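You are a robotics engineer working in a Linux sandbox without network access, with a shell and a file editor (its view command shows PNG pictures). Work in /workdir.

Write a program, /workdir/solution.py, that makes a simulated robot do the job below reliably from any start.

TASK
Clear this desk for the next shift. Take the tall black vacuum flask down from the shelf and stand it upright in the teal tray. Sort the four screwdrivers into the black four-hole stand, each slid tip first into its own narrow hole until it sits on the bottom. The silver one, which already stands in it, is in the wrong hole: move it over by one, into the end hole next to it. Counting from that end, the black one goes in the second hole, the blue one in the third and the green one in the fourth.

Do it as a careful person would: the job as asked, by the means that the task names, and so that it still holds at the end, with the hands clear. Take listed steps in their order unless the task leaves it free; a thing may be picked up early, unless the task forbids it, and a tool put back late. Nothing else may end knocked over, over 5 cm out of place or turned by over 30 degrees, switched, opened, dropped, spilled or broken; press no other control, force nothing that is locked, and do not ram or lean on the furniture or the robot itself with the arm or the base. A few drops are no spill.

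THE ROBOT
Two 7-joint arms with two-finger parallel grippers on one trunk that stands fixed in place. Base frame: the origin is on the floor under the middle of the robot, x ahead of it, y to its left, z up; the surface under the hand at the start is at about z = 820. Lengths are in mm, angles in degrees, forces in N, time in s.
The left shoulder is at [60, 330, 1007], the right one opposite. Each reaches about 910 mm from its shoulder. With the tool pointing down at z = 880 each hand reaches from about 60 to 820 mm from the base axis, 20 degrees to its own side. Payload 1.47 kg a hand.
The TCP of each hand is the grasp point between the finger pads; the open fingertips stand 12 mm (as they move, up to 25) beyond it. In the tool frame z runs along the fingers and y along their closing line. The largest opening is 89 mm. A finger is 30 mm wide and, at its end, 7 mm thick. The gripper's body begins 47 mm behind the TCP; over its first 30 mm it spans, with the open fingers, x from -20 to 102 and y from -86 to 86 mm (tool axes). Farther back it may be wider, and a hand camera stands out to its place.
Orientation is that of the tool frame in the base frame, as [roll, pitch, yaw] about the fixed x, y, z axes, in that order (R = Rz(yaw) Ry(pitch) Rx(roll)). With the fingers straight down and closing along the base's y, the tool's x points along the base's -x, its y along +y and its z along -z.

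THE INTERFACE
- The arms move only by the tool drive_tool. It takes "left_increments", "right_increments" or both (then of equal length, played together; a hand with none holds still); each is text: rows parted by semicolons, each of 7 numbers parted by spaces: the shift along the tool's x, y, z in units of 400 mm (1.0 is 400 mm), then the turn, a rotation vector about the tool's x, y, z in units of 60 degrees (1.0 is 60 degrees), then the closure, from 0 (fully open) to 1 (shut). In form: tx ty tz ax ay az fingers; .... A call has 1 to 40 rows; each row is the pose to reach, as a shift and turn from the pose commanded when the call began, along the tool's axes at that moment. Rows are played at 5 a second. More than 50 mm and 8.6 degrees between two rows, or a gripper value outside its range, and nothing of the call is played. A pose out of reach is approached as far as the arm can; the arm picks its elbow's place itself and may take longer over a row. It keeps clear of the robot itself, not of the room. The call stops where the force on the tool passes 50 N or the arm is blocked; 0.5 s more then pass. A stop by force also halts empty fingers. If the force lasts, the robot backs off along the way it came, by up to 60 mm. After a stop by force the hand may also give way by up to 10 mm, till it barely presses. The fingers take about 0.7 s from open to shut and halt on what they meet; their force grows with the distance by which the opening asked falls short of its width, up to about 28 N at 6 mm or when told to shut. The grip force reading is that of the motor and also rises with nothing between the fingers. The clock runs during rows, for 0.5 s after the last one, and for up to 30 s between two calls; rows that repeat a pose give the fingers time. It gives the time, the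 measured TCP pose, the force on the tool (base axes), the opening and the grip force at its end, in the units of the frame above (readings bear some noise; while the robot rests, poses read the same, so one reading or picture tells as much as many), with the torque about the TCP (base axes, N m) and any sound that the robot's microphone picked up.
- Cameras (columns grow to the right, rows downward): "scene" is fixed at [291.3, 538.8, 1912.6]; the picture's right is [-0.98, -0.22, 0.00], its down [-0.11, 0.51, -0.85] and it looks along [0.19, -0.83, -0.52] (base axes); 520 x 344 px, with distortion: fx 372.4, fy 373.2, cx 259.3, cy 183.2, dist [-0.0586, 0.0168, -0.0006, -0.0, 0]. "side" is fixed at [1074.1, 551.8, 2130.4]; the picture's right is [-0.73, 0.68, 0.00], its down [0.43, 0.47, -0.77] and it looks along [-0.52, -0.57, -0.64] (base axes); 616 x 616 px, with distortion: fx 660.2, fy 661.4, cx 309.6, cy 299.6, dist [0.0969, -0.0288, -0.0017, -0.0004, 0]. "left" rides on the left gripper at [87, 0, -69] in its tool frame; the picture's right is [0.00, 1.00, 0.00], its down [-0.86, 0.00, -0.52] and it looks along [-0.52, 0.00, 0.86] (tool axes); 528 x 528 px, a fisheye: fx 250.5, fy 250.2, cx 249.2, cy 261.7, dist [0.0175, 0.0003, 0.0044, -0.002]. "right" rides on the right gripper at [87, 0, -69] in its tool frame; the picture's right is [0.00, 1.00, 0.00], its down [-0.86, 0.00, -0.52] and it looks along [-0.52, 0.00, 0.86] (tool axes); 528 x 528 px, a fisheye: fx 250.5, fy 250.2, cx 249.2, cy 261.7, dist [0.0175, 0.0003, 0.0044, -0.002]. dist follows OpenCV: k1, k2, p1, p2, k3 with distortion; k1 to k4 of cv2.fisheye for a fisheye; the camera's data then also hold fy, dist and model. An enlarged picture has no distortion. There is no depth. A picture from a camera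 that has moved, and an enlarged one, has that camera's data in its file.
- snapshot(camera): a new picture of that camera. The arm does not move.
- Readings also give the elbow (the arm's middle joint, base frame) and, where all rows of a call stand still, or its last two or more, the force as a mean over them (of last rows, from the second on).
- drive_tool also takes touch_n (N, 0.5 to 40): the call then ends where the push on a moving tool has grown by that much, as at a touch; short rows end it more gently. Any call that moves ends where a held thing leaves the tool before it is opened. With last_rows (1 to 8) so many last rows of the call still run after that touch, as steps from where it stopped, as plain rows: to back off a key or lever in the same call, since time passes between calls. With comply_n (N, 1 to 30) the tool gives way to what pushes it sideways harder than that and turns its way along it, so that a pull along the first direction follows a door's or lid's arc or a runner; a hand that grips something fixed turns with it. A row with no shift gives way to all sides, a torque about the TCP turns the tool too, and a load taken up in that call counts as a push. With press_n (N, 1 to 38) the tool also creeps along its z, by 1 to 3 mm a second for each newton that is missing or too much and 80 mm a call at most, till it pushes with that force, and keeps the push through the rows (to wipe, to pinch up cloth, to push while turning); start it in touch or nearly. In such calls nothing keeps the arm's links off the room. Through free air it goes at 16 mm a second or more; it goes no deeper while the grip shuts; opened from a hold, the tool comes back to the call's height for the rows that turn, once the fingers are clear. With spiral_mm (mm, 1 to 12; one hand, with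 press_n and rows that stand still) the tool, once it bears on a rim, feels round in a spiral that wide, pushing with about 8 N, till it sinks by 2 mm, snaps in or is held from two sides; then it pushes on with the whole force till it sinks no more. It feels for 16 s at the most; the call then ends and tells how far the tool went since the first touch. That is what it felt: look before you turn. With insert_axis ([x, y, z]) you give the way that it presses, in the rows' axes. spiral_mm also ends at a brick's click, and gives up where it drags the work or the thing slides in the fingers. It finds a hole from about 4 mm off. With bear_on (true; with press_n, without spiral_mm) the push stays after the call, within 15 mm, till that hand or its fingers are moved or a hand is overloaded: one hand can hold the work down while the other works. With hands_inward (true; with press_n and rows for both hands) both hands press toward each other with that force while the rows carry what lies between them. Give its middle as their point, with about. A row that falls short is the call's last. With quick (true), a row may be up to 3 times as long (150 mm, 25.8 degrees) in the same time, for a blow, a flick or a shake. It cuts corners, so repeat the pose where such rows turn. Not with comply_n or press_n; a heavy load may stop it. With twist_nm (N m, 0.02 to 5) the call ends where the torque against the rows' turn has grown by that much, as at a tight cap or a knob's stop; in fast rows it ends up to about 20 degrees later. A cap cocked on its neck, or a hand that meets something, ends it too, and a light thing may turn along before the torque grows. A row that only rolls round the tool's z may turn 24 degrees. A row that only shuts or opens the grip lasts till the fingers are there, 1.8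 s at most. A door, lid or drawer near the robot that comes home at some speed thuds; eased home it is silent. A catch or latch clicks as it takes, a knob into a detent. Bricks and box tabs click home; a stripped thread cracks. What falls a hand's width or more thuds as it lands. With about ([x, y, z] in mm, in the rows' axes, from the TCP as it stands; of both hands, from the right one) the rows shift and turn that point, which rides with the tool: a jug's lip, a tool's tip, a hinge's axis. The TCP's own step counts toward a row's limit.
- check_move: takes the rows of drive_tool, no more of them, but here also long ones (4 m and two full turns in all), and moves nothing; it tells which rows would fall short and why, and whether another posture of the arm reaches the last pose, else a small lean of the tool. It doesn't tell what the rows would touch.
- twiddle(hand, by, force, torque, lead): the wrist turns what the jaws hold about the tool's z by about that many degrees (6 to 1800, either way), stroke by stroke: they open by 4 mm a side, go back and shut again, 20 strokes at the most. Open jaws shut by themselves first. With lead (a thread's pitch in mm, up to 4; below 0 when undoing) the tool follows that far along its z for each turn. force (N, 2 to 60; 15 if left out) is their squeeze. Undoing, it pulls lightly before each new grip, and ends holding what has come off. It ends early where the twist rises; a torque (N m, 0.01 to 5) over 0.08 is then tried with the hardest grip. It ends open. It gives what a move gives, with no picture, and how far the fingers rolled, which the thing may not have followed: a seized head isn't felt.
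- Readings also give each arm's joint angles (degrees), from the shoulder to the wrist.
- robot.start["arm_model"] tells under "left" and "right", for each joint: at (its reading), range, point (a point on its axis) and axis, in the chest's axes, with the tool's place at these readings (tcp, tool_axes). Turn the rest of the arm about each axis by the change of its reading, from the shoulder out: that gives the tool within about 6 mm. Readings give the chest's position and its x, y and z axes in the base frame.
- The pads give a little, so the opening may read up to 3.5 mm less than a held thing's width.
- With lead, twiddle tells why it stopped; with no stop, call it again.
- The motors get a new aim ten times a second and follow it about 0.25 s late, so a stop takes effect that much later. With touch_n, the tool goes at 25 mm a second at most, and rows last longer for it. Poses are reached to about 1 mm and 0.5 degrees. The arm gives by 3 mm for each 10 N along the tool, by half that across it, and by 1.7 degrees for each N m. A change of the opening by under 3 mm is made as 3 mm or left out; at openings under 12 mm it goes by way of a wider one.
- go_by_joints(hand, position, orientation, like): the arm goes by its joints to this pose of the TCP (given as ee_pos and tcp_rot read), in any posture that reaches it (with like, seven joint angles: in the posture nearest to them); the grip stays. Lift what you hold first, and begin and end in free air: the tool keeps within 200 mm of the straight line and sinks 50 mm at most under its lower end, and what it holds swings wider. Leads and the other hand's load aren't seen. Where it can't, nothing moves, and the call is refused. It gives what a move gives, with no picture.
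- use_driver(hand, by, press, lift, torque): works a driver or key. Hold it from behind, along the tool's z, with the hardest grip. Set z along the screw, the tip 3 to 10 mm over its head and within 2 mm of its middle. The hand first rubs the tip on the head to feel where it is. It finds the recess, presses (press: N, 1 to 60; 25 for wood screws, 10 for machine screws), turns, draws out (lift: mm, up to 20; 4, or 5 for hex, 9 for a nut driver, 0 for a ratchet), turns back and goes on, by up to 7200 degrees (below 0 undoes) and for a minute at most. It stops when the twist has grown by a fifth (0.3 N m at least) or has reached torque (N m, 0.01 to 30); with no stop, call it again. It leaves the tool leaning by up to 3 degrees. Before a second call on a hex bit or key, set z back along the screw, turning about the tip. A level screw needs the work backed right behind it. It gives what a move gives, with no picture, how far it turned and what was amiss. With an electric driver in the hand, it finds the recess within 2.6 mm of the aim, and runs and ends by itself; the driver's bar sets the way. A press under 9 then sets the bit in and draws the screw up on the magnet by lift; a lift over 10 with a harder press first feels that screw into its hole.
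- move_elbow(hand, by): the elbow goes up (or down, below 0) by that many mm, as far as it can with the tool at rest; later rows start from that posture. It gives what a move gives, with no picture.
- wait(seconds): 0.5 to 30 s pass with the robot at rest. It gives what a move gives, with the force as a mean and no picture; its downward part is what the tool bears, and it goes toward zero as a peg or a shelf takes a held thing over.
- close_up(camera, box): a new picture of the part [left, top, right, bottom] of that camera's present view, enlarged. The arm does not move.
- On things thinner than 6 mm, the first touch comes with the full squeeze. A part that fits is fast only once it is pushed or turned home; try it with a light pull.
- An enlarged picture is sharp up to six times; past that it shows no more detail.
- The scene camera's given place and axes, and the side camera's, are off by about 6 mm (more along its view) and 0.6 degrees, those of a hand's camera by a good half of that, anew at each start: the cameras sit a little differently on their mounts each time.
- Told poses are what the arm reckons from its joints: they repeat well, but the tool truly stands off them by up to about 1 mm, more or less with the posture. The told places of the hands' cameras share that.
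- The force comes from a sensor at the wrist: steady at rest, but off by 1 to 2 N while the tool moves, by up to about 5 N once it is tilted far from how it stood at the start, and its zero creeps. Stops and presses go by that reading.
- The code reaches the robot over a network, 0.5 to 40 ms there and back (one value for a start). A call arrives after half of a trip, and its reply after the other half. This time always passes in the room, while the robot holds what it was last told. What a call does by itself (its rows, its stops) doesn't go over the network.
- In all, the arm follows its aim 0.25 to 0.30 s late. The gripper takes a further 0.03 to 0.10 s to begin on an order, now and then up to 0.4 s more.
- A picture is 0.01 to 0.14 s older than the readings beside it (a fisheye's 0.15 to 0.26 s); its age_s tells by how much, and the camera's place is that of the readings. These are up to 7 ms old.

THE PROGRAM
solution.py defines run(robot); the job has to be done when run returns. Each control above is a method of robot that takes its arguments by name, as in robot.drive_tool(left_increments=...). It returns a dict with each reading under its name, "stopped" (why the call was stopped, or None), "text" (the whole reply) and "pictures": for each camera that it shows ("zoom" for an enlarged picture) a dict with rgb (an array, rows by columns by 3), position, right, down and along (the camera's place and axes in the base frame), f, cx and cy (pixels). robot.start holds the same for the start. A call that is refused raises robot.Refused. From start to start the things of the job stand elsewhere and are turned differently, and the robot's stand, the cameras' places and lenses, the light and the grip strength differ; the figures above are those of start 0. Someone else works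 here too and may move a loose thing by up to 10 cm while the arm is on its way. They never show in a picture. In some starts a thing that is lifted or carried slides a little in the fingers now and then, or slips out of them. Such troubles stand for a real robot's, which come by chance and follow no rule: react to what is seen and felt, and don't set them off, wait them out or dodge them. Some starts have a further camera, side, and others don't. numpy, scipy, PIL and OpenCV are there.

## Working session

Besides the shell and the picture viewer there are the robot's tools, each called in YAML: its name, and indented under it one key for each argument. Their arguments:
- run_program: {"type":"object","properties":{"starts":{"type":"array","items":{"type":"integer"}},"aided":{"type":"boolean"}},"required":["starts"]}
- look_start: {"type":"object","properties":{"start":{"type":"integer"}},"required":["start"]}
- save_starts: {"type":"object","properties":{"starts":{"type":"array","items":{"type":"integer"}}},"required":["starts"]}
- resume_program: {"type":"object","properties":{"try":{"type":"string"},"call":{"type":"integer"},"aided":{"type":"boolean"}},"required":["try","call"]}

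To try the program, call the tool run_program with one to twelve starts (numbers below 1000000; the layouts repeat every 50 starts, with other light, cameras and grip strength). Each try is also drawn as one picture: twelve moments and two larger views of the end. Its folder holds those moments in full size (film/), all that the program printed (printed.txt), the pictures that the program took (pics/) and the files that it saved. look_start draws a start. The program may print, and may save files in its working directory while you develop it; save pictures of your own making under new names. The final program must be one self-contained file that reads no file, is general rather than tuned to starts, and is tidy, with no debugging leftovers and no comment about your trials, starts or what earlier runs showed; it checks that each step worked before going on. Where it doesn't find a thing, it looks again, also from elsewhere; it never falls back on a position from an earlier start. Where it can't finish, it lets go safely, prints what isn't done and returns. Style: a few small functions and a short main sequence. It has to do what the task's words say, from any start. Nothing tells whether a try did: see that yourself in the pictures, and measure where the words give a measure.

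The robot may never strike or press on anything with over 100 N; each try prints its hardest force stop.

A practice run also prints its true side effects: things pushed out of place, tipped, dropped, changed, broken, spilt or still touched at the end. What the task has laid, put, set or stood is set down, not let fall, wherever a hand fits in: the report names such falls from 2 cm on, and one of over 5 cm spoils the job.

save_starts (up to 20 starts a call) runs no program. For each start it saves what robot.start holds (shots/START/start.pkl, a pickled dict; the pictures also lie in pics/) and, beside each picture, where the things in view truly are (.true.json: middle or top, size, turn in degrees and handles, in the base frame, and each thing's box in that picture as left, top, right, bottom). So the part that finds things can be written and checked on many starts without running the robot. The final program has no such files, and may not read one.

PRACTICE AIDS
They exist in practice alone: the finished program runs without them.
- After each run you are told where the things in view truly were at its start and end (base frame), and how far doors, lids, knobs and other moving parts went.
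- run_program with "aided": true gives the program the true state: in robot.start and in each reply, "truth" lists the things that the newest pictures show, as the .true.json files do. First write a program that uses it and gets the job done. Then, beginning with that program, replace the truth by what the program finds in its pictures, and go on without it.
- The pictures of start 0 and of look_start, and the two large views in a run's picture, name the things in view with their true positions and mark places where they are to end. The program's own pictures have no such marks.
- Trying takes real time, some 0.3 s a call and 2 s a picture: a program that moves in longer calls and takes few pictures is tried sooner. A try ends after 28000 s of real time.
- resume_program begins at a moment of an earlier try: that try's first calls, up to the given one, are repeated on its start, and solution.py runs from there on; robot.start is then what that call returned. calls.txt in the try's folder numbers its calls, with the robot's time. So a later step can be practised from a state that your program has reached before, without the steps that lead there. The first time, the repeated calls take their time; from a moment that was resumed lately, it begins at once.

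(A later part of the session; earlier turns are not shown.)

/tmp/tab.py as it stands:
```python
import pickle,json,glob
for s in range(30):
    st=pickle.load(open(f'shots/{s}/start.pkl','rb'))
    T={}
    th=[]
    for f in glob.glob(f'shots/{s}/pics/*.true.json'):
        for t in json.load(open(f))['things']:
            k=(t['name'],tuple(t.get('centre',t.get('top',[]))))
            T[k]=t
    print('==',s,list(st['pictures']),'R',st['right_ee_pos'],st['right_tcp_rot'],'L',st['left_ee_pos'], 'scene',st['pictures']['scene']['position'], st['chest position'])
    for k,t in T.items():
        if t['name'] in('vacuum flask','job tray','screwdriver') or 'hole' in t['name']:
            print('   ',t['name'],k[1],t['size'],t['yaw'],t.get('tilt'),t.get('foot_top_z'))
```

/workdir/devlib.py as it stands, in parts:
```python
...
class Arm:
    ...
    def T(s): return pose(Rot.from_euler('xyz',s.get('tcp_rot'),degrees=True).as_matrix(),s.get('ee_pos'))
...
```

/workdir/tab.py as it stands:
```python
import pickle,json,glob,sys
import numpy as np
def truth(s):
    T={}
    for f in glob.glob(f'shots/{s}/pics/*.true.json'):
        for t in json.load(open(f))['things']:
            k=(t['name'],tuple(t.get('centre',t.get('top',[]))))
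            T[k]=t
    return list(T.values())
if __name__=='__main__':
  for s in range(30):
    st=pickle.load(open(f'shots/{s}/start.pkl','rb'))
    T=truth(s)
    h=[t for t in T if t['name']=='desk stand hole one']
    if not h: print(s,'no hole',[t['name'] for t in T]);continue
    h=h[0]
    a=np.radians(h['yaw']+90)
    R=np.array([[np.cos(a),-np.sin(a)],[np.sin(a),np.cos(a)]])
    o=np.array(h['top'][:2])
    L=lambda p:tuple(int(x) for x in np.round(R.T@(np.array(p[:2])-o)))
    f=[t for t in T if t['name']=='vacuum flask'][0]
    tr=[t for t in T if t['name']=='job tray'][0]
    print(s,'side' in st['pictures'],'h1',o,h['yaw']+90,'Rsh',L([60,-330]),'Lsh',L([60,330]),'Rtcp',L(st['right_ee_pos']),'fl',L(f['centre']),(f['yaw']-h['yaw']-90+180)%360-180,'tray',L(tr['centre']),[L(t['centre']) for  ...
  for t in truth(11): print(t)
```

View /workdir/v/a.png

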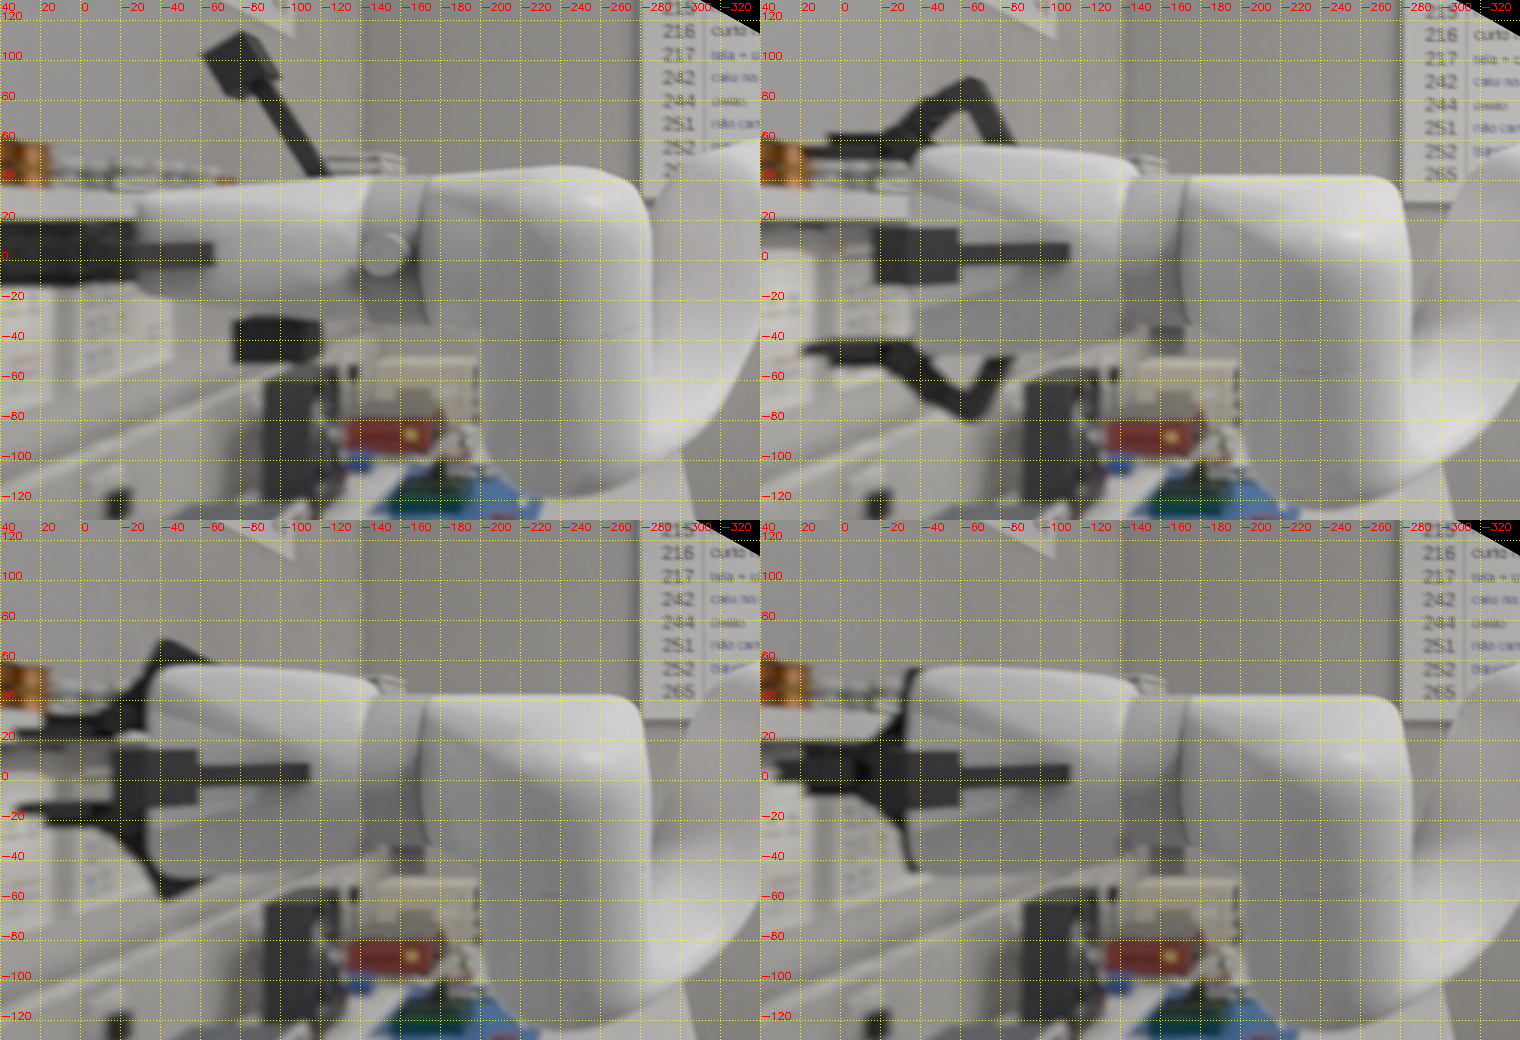

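```bash
mkdir -p /workdir/src; cd /workdir/src; cat > a_head.py <<'E'
"""Clears the desk: the flask goes from the shelf into the tray, the screwdrivers into their stand.

All work is done in the desk frame (mm, degrees): the origin is on the floor under the desk's front
edge, level with the right end of the blue mat; x points to the wall, y to the left, z up.
"""
import itertools
import warnings
from collections import namedtuple

import cv2
import numpy as np
from scipy.spatial.transform import Rotation

warnings.filterwarnings("ignore", "Gimbal lock")
RNG = np.random.default_rng(0)
UP = np.array([0.0, 0.0, 1.0])

# The workplace. Furniture and equipment to keep clear of are boxes (low corner, high corner).
DESK_Z, MAT_Z, SHELF_Z, WALL_X = 820.0, 824.0, 1310.0, 260.0
MAT_MIDDLE, MAT_SIZE = np.array([168.0, 260.0]), (300.0, 520.0)
FURNITURE = [
    ((0, -650, 700), (500, 2000, DESK_Z)),          # desk
    ((-450, -2500, 0), (500, -640, DESK_Z)),        # side desk
    ((-250, -2500, DESK_Z), (500, -670, 1000)),     # things on the side desk
    ((150, -650, 1278), (500, 2000, SHELF_Z)),      # shelf
    ((170, -2500, 1290), (500, -720, 1420)),        # side shelf
    ((WALL_X, -605, 0), (500, -105, 2500)),         # pillar
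    ((238, -605, DESK_Z), (500, -105, 850)),        # skirting
    ((240, -190, DESK_Z), (500, -105, 1280)),       # post
    ((165, -200, 1130), (500, -150, 1280)),         # shelf bracket
    ((238, -600, 1010), (500, -490, 1125)),         # wall switch
    ((246, -180, 1365), (500, -150, 2500)),         # cable duct
    ((400, -2500, 0), (500, 2000, 2500)),           # wall
    ((80, -122, 1305), (500, 5, 1640)),             # power supply and the bags on it
    ((110, 5, 1190), (500, 2000, 1480)),            # rework station and its short cord
    ((122, 25, 1050), (145, 105, 1310)),            # its long cord
    ((-10, 290, DESK_Z), (500, 2000, 1290)),        # microscope
    ((-410, 200, 0), (-190, 800, 1080)),            # chair back
    ((-430, 260, 1080), (-190, 800, 1420)),         # headrest
    ((-410, 190, 0), (0, 800, 760)),                # seat
]

# The things of the job.
FLASK_R, FLASK_H, BAR_AT, BAR_R = 50.0, 212.0, 85.0, 8.0
TRAY_SIZE, TRAY_FLOOR, TRAY_RIM = (200.0, 130.0), 828.0, 849.0
STAND_SIZE, STAND_TOP, HOLE_FLOOR, HOLE_PITCH = (50.0, 130.0), 895.0, 828.0, 30.0
DRIVER_LEN, DRIVER_R = 124.0, 6.1
DRIVER_ORDER = ("silver", "black", "blue", "green")


class Trouble(Exception):
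    """A step did not work out."""


# ---------------------------------------------------------------- geometry

def turn(axis, degrees):
    return Rotation.from_euler(axis, degrees, degrees=True).as_matrix()


def pose(rotation, position):
    frame = np.eye(4)
    frame[:3, :3], frame[:3, 3] = rotation, position
    return frame


def flat(x, y, yaw, z=0.0):
    """The frame of something that stands level at (x, y, z), turned by yaw."""
    return pose(turn("z", yaw), (x, y, z))


def shifted(frame, offset):
    return pose(frame[:3, :3], frame[:3, 3] + offset)


def backed(frame, distance):
    """The tool pose drawn back along its own fingers."""
    return shifted(frame, -distance * frame[:3, 2])


def apply(frame, points):
    return np.asarray(points, float) @ frame[:3, :3].T + frame[:3, 3]


def heading(yaw, dip=0.0):
    """Tool axes with the fingers pointing along yaw and dipping by dip, the camera on top."""
    return turn("z", yaw) @ turn("y", dip) @ np.array([[0, 0, 1], [0, -1, 0], [1, 0, 0]], float)


def wrap(degrees):
    return (degrees + 180) % 360 - 180


def unit(vectors):
    return vectors / np.linalg.norm(vectors, axis=-1, keepdims=True)


def grid(*axes):
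    return np.array(list(itertools.product(*axes)), float)


def in_rows(poses, step=40.0, swing=7.0):
    """Straight lines through the poses, cut into rows of at most step mm and swing degrees."""
    rows = [poses[0]]
    for a, b in zip(poses, poses[1:]):
        twist = Rotation.from_matrix(a[:3, :3].T @ b[:3, :3]).as_rotvec()
        shift = b[:3, 3] - a[:3, 3]
        count = int(max(np.linalg.norm(shift) / step, np.degrees(np.linalg.norm(twist)) / swing)) + 1
        for part in np.arange(1, count + 1) / count:
            rotation = a[:3, :3] @ Rotation.from_rotvec(twist * part).as_matrix()
            rows.append(pose(rotation, a[:3, 3] + shift * part))
    return np.array(rows)


def climb(score, guesses, spread, rounds=10, count=120):
    """The parameters that score best: from the best guess on, by ever finer random tries."""
    guesses = np.atleast_2d(np.asarray(guesses, float))
    scores = np.concatenate([score(guesses[i:i + 1000]) for i in range(0, len(guesses), 1000)])
    best, top = guesses[scores.argmax()], scores.max()
    for level in range(rounds):
        tries = best + RNG.normal(size=(count, len(best))) * np.multiply(spread, 0.7 ** level)
        scores = score(tries)
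        if scores.max() > top:
            best, top = tries[scores.argmax()], scores.max()
    return best, top


# ---------------------------------------------------------------- keeping clear

def block(frame, low, high):
    """An obstacle: the box between two corners, given in that frame."""
    low, high = np.array(low, float), np.array(high, float)
    return frame @ pose(np.eye(3), (low + high) / 2), (high - low) / 2


def gaps(centres, radii, blocks):
    """The least distance between each set of balls (..., ball, 3) and the obstacles."""
    least = np.full(centres.shape[:-2], np.inf)
    for frame, half in blocks:
        beyond = np.abs((centres - frame[:3, 3]) @ frame[:3, :3]) - half
        outside = np.maximum(beyond, 0)
        distance = np.sqrt(np.einsum("...i,...i", outside, outside)) + np.minimum(beyond.max(-1), 0)
        least = np.minimum(least, (distance - radii).min(-1))
    return least


def hand_balls(opening):
    """Balls (x, y, z, radius) in the tool frame that cover the gripper at this opening."""
    half, tip = opening / 2, fingertip(opening)
    balls = [(95, 0, -78, 24), (58, 0, -108, 14), (-32, 0, -88, 26), (-32, 0, -110, 26), (0, 0, -150, 46)]
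    for side in (-1, 1):
        balls += [(x, side * (half + 3.5), tip - 4, 4) for x in (-11, 11)]
        balls += [(0, side * (half + 6), tip - 32, 16), (0, side * (42 + 0.4 * opening), -46 - 0.2 * opening, 12),
                  (0, side * 30, -60, 25), (0, side * 20, -105, 34)]
    return np.array(balls, float)


def fingertip(opening):
    """How far beyond the TCP the fingertips stand."""
    return np.sqrt(55.0 ** 2 - (opening / 2 - 8.9) ** 2) - 30.0


def placed(frames, balls):
    """The centres of balls that ride with each of the frames."""
    return np.einsum("...ij,bj->...bi", frames[..., :3, :3], balls[:, :3]) + frames[..., None, :3, 3]


class Chain:
    """One arm's kinematics in the desk frame, for many postures at a time."""

    def __init__(self, start, hand, to_desk):
        model = start["arm_model"][hand]
        chest = to_desk @ pose(np.array(start["chest axes"]).T, start["chest position"])
        self.zero, (self.low, self.high) = np.array(model["at"]), np.array(model["range"]).T
        self.points = apply(chest, model["point"])
        self.axes = unit(np.array(model["axis"]) @ chest[:3, :3].T)
        self.tool = chest @ pose(np.array(model["tool_axes"]).T, model["tcp"])
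        self.trunk = [block(chest, (-110, -440, -400), (170, 440, -260)),      # plate
                      block(chest, (-110, -55, -400), (20, 55, 800)),          # mast
                      block(chest, (-150, -90, 480), (110, 90, 800))]          # head

    def forward(self, postures):
        """The tool's frames, a point on each joint's axis, and those axes."""
        link = np.broadcast_to(np.eye(4), (len(postures), 4, 4))
        points, axes = [], []
        for point, axis, angle in zip(self.points, self.axes, np.radians(postures - self.zero).T):
            points.append(link[:, :3, :3] @ point + link[:, :3, 3])
            axes.append(link[:, :3, :3] @ axis)
            cross, joint = np.cross(np.eye(3), axis), np.tile(np.eye(4), (len(postures), 1, 1))
            joint[:, :3, :3] += np.sin(angle)[:, None, None] * cross + (1 - np.cos(angle))[:, None, None] * (cross @ cross)
            joint[:, :3, 3] = point - joint[:, :3, :3] @ point
            link = link @ joint
        return link @ self.tool, np.stack(points, 1), np.stack(axes, 1)

    def solve(self, target, postures, steps):
        """Moves the postures to the pose by the least joint motion, as the robot does; gives the miss too."""
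        for _ in range(steps):
            tools, points, axes = self.forward(postures)
            twist = Rotation.from_matrix(target[:3, :3] @ tools[:, :3, :3].transpose(0, 2, 1)).as_rotvec()
            error = np.hstack([target[:3, 3] - tools[:, :3, 3], 200 * twist])
            jacobian = np.concatenate([np.cross(axes, tools[:, None, :3, 3] - points), 200 * axes], 2)
            weights = np.linalg.solve(jacobian.transpose(0, 2, 1) @ jacobian + 50 * np.eye(6), error[..., None])
            change = np.degrees(jacobian @ weights)[..., 0]
            change /= np.maximum(1, np.abs(change).max(1, keepdims=True) / 25)
            postures = np.clip(postures + change, self.low, self.high)
        return postures, np.linalg.norm(error, axis=1)

    def link_balls(self, postures):
        """The tool's frames, and the centres and radii of balls that cover the links, shoulder first."""
        tools, points, axes = self.forward(postures)
        shoulder, elbow, wrist = points[:, 1], points[:, 3], points[:, 4]
        bend = wrist + axes[:, 4] * np.sum((elbow - wrist) * axes[:, 4], 1, keepdims=True)
        balls = [(shoulder - 180 * UP, 65), (shoulder - 90 * UP, 65), (shoulder, 85),
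                 ((shoulder + points[:, 2]) / 2, 70), (elbow, 95), (bend, 62),
                 ((2 * bend + wrist) / 3, 60), ((bend + 2 * wrist) / 3, 60),
                 (wrist + 35 * axes[:, 5], 50), (wrist - 35 * axes[:, 5], 50),
                 (tools[:, :3, 3] - 243 * tools[:, :3, 2], 48), (tools[:, :3, 3] - 195 * tools[:, :3, 2], 43)]
        return tools, np.stack([c for c, _ in balls], 1), np.array([r for _, r in balls], float)

    def slack(self, postures, blocks, hand, with_hand=False):
        """How much room (in mm or the like) each posture leaves to the obstacles, itself and its limits."""
        tools, centres, radii = self.link_balls(postures)
        centres, radii = np.concatenate([centres, placed(tools, hand)], 1), np.concatenate([radii, hand[:, 3]])
        moving = slice(3, None if with_hand else 12)
        room = gaps(centres[:, moving], radii[moving], blocks)
        trunk = gaps(centres[:, 3:], radii[3:], self.trunk) - 15
        apart = np.linalg.norm(centres[:, :4, None] - centres[:, None, 8:], axis=-1) - radii[:4, None] - radii[8:]
        limits = np.minimum(postures - self.low, self.high - postures).min(1)
        stretch = postures[:, 3] - 25
        return np.min([room, trunk, apart.min((1, 2)), 2 * limits - 4, 2 * stretch], 0)

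    def trace(self, postures, rows, blocks, hand):
        """The least slack on the way when the rows are driven from each of the postures."""
        way, least = [], np.full(len(postures), np.inf)
        for row in rows:
            reached, miss = self.solve(row, postures, 4)
            least = np.minimum(least, np.where(miss < 2, 100 - 3 * np.abs(reached - postures).max(1), -100))
            postures = reached
            way.append(reached)
        return np.minimum(least, self.slack(np.concatenate(way), blocks, hand).reshape(len(rows), -1).min(0))

    def postures_at(self, target, near):
        """Many postures that put the tool at the pose."""
        seeds = np.vstack([near + RNG.normal(size=(30, 7)) * np.linspace(0, 50, 30)[:, None],
                           RNG.uniform(self.low, self.high, (150, 7))])
        postures, miss = self.solve(target, np.clip(seeds, self.low, self.high), 30)
        return postures[miss < 1]
E
cat > /workdir/dev.py <<'E'
import pickle,json,glob,time,sys
import numpy as np
np.set_printoptions(precision=1,suppress=True,linewidth=200)
from tab import truth
def load(*parts):
    g={}
    exec(compile('\n'.join(open(f'/workdir/src/{p}.py').read() for p in parts),'sol','exec'),g)
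    return g
def start(s): return pickle.load(open(f'/workdir/shots/{s}/start.pkl','rb'))
def true_desk(T):
    h=[t for t in T if t['name']=='desk stand hole one'][0]
    a=np.radians(h['yaw']+90);D=np.eye(4);D[:2,:2]=[[np.cos(a),-np.sin(a)],[np.sin(a),np.cos(a)]]
    D[:2,3]=np.array(h['top'][:2])+D[:2,:2]@[-110,60];return D
def true_flask(T,D):
    f=[t for t in T if t['name']=='vacuum flask'][0]
    c=D[:3,:3].T@(np.array(f['centre'])-D[:3,3]);y=(f['yaw']-np.degrees(np.arctan2(D[1,0],D[0,0]))+180)%360-180
    return np.array([c[0]-23*np.cos(np.radians(y)),c[1]-23*np.sin(np.radians(y)),y])
E
cd /workdir; cat > /tmp/t.py <<'E'
import sys;sys.path.insert(0,'/workdir')
from dev import *
globals().update(load('a_head'))
print([round(fingertip(w),1) for w in (88.8,60,30,12,0)])
B=[block(np.eye(4),*b) for b in FURNITURE]+[block(np.eye(4),(85,-170,820),(135,-40,955))]
def best(ch,poses,w=30):
    rows=in_rows(poses);Q=ch.postures_at(rows[0],ch.zero)
    if not len(Q): return -999,0,None
    s=ch.trace(Q,rows,B,hand_balls(w));return round(s.max()),int((s>10).sum()),Q[s.argmax()].round()
for s,hand in ((0,'right'),(3,'right'),(5,'right'),(8,'right'),(11,'right'),(11,'left')):
    st=start(s);D=true_desk(truth(s));ch=Chain(st,hand,np.linalg.inv(D))
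    print('== start',s,hand,ch.points[0],ch.slack(ch.zero[None],B,hand_balls(89),True))
    t=time.time()
    for y in (-225,-325):
        g=pose(heading(180,90),[-3,y,845]);print('pick',y,best(ch,[backed(g,80),g,shifted(g,[50,0,100])]))
    for psi in (-20,0,25,45):
      for y in (-60,-150):
        g=backed(pose(heading(psi,0),[110,y,931]),19);print('ins',psi,y,best(ch,[shifted(g,[0,0,90]),g,backed(g,60)]))
    for psi in (0,25,45):
      for sgn in (1,-1):
        g=pose(heading(180,90),[-3,-275,845]);u=shifted(g,[50,0,130]);i=backed(pose(heading(psi,0),[110,-120,931]),19)
        mid=pose(heading((180*sgn+psi)/2,80),u[:3,3]);m2=pose(heading(psi,45),u[:3,3]+[0,20,30])
        print('all',psi,sgn,best(ch,[backed(g,80),g,u,mid,m2,shifted(i,[0,0,90]),i,backed(i,60)]))
    print(time.time()-t)
E
python3 /tmp/t.py
```

```text
[np.float64(12.0), np.float64(20.8), np.float64(24.7), np.float64(24.9), np.float64(24.3)]
== start 0 right [-384.1 -386.  1007.2] [109.2]
pick -225 (73, 22, array([-121.,   32.,  107.,  131.,  -34.,   64., -130.]))
pick -325 (76, 17, array([  51.,  -59.,  -70.,  133.,  -54.,   82., -127.]))
ins -20 -60 (64, 50, array([ -41.,   33.,   63.,  120., -116.,  105.,  131.]))
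ins -20 -150 (81, 48, array([ 63.,  64., -66., 115., 113., -39., -33.]))
ins 0 -60 (83, 25, array([ 64.,  53., -59., 127.,  71., -44.,  -1.]))
ins 0 -150 (61, 31, array([-118.,  -46.,  116.,  145.,   50.,  -52.,   18.]))
ins 25 -60 (45, 12, array([ 61.,  70., -83., 144.,   4., -63.,  68.]))
ins 25 -150 (13, 5, array([-131.,  -87.,   88.,  150.,   -3.,  -81.,   88.]))
ins 45 -60 (43, 11, array([-82.,  54.,  72., 144., -15., -61., -45.]))
ins 45 -150 (48, 18, array([  80.,  -47., -111.,  150.,  -34.,  -56.,  -30.]))
all 0 1 (27, 6, array([  57.,  -51.,  -72.,  132.,  -50.,   76., -124.]))
all 0 -1 (2, 0, array([-116.,  -54.,   72.,  132.,   51.,   78.,  155.]))
all 25 1 (9, 0, array([  19.,   30.,  -65.,  104., -151.,  -66.,  -11.]))
all 25 -1 (-2, 0, array([-107.,  -37.,   70.,  133.,   38.,   67.,  166.]))
all 45 1 (43, 7, array([  61.,  -60.,  -71.,  131.,  -56.,   83., -120.]))
all 45 -1 (12, 3, array([-109.,  -41.,   71.,  133.,   42.,   69.,  163.]))
2.5107791423797607
== start 3 right [-234.4 -336.1 1006.9] [55.6]
pick -225 (33, 11, array([  46.,  -73.,  -51.,  155.,  -48.,   90., -108.]))
pick -325 (28, 20, array([-126.,  -40.,   57.,  142., -144.,  -67.,  -46.]))
ins -20 -60 (42, 30, array([-94.,  -1., 125., 140., -85.,  93., 141.]))
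ins -20 -150 (41, 32, array([-111.,  -29.,  137.,  145.,  100.,  -73.,  -16.]))
ins 0 -60 (33, 33, array([ -76.,   60.,  107.,  162., -136.,  126.,  120.]))
ins 0 -150 (16, 2, array([-109.,  -17.,  133.,  167.,   71.,  -78.,    2.]))
ins 25 -60 (-7, 0, array([ 75.,  21., -63., 170.,  32., -79.,  16.]))
ins 25 -150 (-100, 0, array([  11.,  -62.,  -41.,  179., -169.,   40.,  136.]))
ins 45 -60 (-3, 0, array([-94.,  57.,  87., 173.,  -5., -80., -56.]))
ins 45 -150 (-29, 0, array([-165.,  118.,   61.,  172., -139.,   25.,   16.]))
all 0 1 (-44, 0, array([  55., -101.,  -51.,  154.,  -58.,  116., -102.]))
all 0 -1 (-14, 0, array([ 46., -31., -57., 139., 151., -62.,  53.]))
all 25 1 (-100, 0, array([-58., -52.,  25., 161.,  21.,  70., 175.]))
all 25 -1 (-100, 0, array([-58., -52.,  25., 161.,  21.,  70., 175.]))
all 45 1 (-100, 0, array([-58., -52.,  25., 161.,  21.,  70., 175.]))
all 45 -1 (-100, 0, array([-58., -52.,  25., 161.,  21.,  70., 175.]))
2.6991865634918213
== start 5 right [-284.4 -286.4 1007. ] [9.6]
pick -225 (47, 16, array([-113.,  -82.,   57.,  149.,   58.,   99.,  138.]))
pick -325 (45, 25, array([  48.,   82., -123.,  149.,   57.,   99.,  119.]))
ins -20 -60 (48, 28, array([ 62.,  37., -44., 131.,  99., -67., -22.]))
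ins -20 -150 (55, 30, array([-109.,  -33.,  124.,  152.,   88.,  -63.,   -7.]))
ins 0 -60 (41, 20, array([ 63.,  24., -46., 155.,  66., -71.,   0.]))
ins 0 -150 (-17, 0, array([ 42.,  13., -40., 170.,  48., -84.,   5.]))
ins 25 -60 (6, 0, array([-111.,  -73.,   90.,  170.,   -1.,  -81.,   73.]))
ins 25 -150 (-100, 0, array([-12., -45., -23., 172., 166.,  38., 175.]))
ins 45 -60 (8, 0, array([-92.,  21.,  58., 166., -35., -78., -13.]))
ins 45 -150 (18, 3, array([  77.,  -16., -138.,  165.,  -62.,  -79.,   -3.]))
all 0 1 (-4, 0, array([  39.,  -87.,  -56.,  149.,  -59.,  103., -122.]))
all 0 -1 (-100, 0, array([-108.,  -65.,   53.,  152.,   47.,   83.,  139.]))
all 25 1 (-100, 0, array([-56., -37.,  12., 156.,   8.,  61., 175.]))
all 25 -1 (-100, 0, array([-56., -37.,  12., 156.,   8.,  61., 175.]))
all 45 1 (-2, 0, array([  37.,  -84.,  -57.,  150.,  -57.,  101., -123.]))
all 45 -1 (-9, 0, array([-64., -38.,  20., 156.,  14.,  62., 170.]))
2.716627359390259
== start 8 right [-284.6 -335.8 1007.1] [9.6]
pick -225 (53, 20, array([  71.,   85., -121.,  146.,   61.,  103.,  146.]))
pick -325 (44, 19, array([-121.,  -82.,   57.,  150.,   57.,   99.,  129.]))
ins -20 -60 (51, 39, array([ 122.,  -46.,  -88.,  140., -117.,  129.,  132.]))
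ins -20 -150 (48, 32, array([-106.,  -41.,  123.,  141.,   99.,  -57.,  -17.]))
ins 0 -60 (40, 17, array([  89.,  -38.,  -70.,  156., -128.,  101.,  131.]))
ins 0 -150 (29, 15, array([-119.,  -20.,  131.,  163.,   59.,  -75.,    5.]))
ins 25 -60 (16, 4, array([-103.,  -56.,   97.,  166.,   11.,  -70.,   53.]))
ins 25 -150 (-100, 0, array([-122.,  -73.,   89.,  171.,   -4.,  -93.,   73.]))
ins 45 -60 (17, 2, array([ 83., -55., -97., 166., -12., -70., -52.]))
ins 45 -150 (17, 2, array([-152.,   63.,  113.,  160.,  145.,   20.,  156.]))
all 0 1 (-49, 0, array([-120.,  101.,  125.,  147.,  -65.,  118., -105.]))
all 0 -1 (-96, 0, array([-110.,  -78.,   57.,  149.,   56.,   95.,  141.]))
all 25 1 (-100, 0, array([ 163.,   36.,  165.,  155.,  -10.,   60., -159.]))
all 25 -1 (-100, 0, array([-63., -39.,  28., 154.,  19.,  63., 175.]))
all 45 1 (4, 0, array([ 72., -55., -70., 134., 129., -79.,  74.]))
all 45 -1 (-4, 0, array([-66., -40.,  31., 154.,  22.,  63., 173.]))
2.590214729309082
== start 11 right [-550.  -575.  1006.9] [43.6]
pick -225 (26, 49, array([  30.,   39.,    4.,   69.,   -2.,   72., -146.]))
pick -325 (70, 16, array([ -22.,   49.,   70.,   84.,  -46.,   79., -129.]))
ins -20 -60 (-999, 0, None)
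ins -20 -150 (85, 10, array([  37.,   52.,   22.,   69., -114.,   81.,  118.]))
ins 0 -60 (77, 11, array([  39.,   52.,   18.,   68., -122.,   61.,  121.]))
ins 0 -150 (50, 22, array([  48.,   37.,   -7.,   88., -119.,   51.,  137.]))
ins 25 -60 (64, 17, array([ 57.,  60., -19.,  73.,  33., -40.,  -9.]))
ins 25 -150 (64, 15, array([-115.,  -56.,  137.,   97.,   14.,  -47.,   26.]))
ins 45 -60 (47, 20, array([  7.,  68.,  54.,  80., -11., -38., -40.]))
ins 45 -150 (28, 21, array([ -2.,  56.,  42.,  95., -24., -44., -18.]))
all 0 1 (47, 6, array([   1.,   39.,   41.,   78.,  -25.,   72., -137.]))
all 0 -1 (-100, 0, array([  61.,   41.,  -47.,   78.,   30.,   74., -168.]))
all 25 1 (46, 10, array([  17.,   33.,   17.,   79.,  -10.,   69., -146.]))
all 25 -1 (-100, 0, array([  61.,   41.,  -47.,   78.,   30.,   74., -168.]))
all 45 1 (27, 15, array([ -10.,   48.,   62.,   77.,  -42.,   79., -129.]))
all 45 -1 (-100, 0, array([  61.,   41.,  -47.,   78.,   30.,   74., -168.]))
2.468137741088867
== start 11 left [-550.    85.  1006.9] [-24.9]
pick -225 (57, 9, array([   4.,   39.,   38.,   77.,  -24.,   72., -138.]))
pick -325 (-100, 0, array([  56.,   56.,  -43.,   49.,   35.,   85., -156.]))
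ins -20 -60 (20, 7, array([  3.,  33.,   5., 123., -15., -66.,   4.]))
ins -20 -150 (32, 11, array([ 67.,  62., -69., 118.,  -2., -64.,  56.]))
ins 0 -60 (57, 22, array([ 70.,  54., -63., 125.,  18., -53.,  38.]))
ins 0 -150 (61, 14, array([ 67.,  48., -43., 114.,  39., -50.,   8.]))
ins 25 -60 (56, 21, array([  -1.,   24.,   33.,  115., -124.,   74.,  136.]))
ins 25 -150 (65, 18, array([   3.,   35.,   43.,  104., -123.,   85.,  128.]))
ins 45 -60 (72, 8, array([  20.,   34.,   19.,   96., -104.,   89.,  128.]))
ins 45 -150 (75, 15, array([ 48.,  44., -11.,  79., -86.,  82., 123.]))
all 0 1 (-100, 0, array([  60.,   48.,  -46.,   65.,   33.,   79., -162.]))
all 0 -1 (-100, 0, array([  62.,   51.,  -52.,   65.,   38.,   81., -164.]))
all 25 1 (-100, 0, array([  60.,   48.,  -46.,   65.,   33.,   79., -162.]))
all 25 -1 (-100, 0, array([  60.,   49.,  -47.,   65.,   34.,   79., -163.]))
all 45 1 (-100, 0, array([  56.,   46.,  -39.,   66.,   28.,   77., -160.]))
all 45 -1 (-100, 0, array([  58.,   47.,  -42.,   66.,   30.,   78., -161.]))
2.0451114177703857
```

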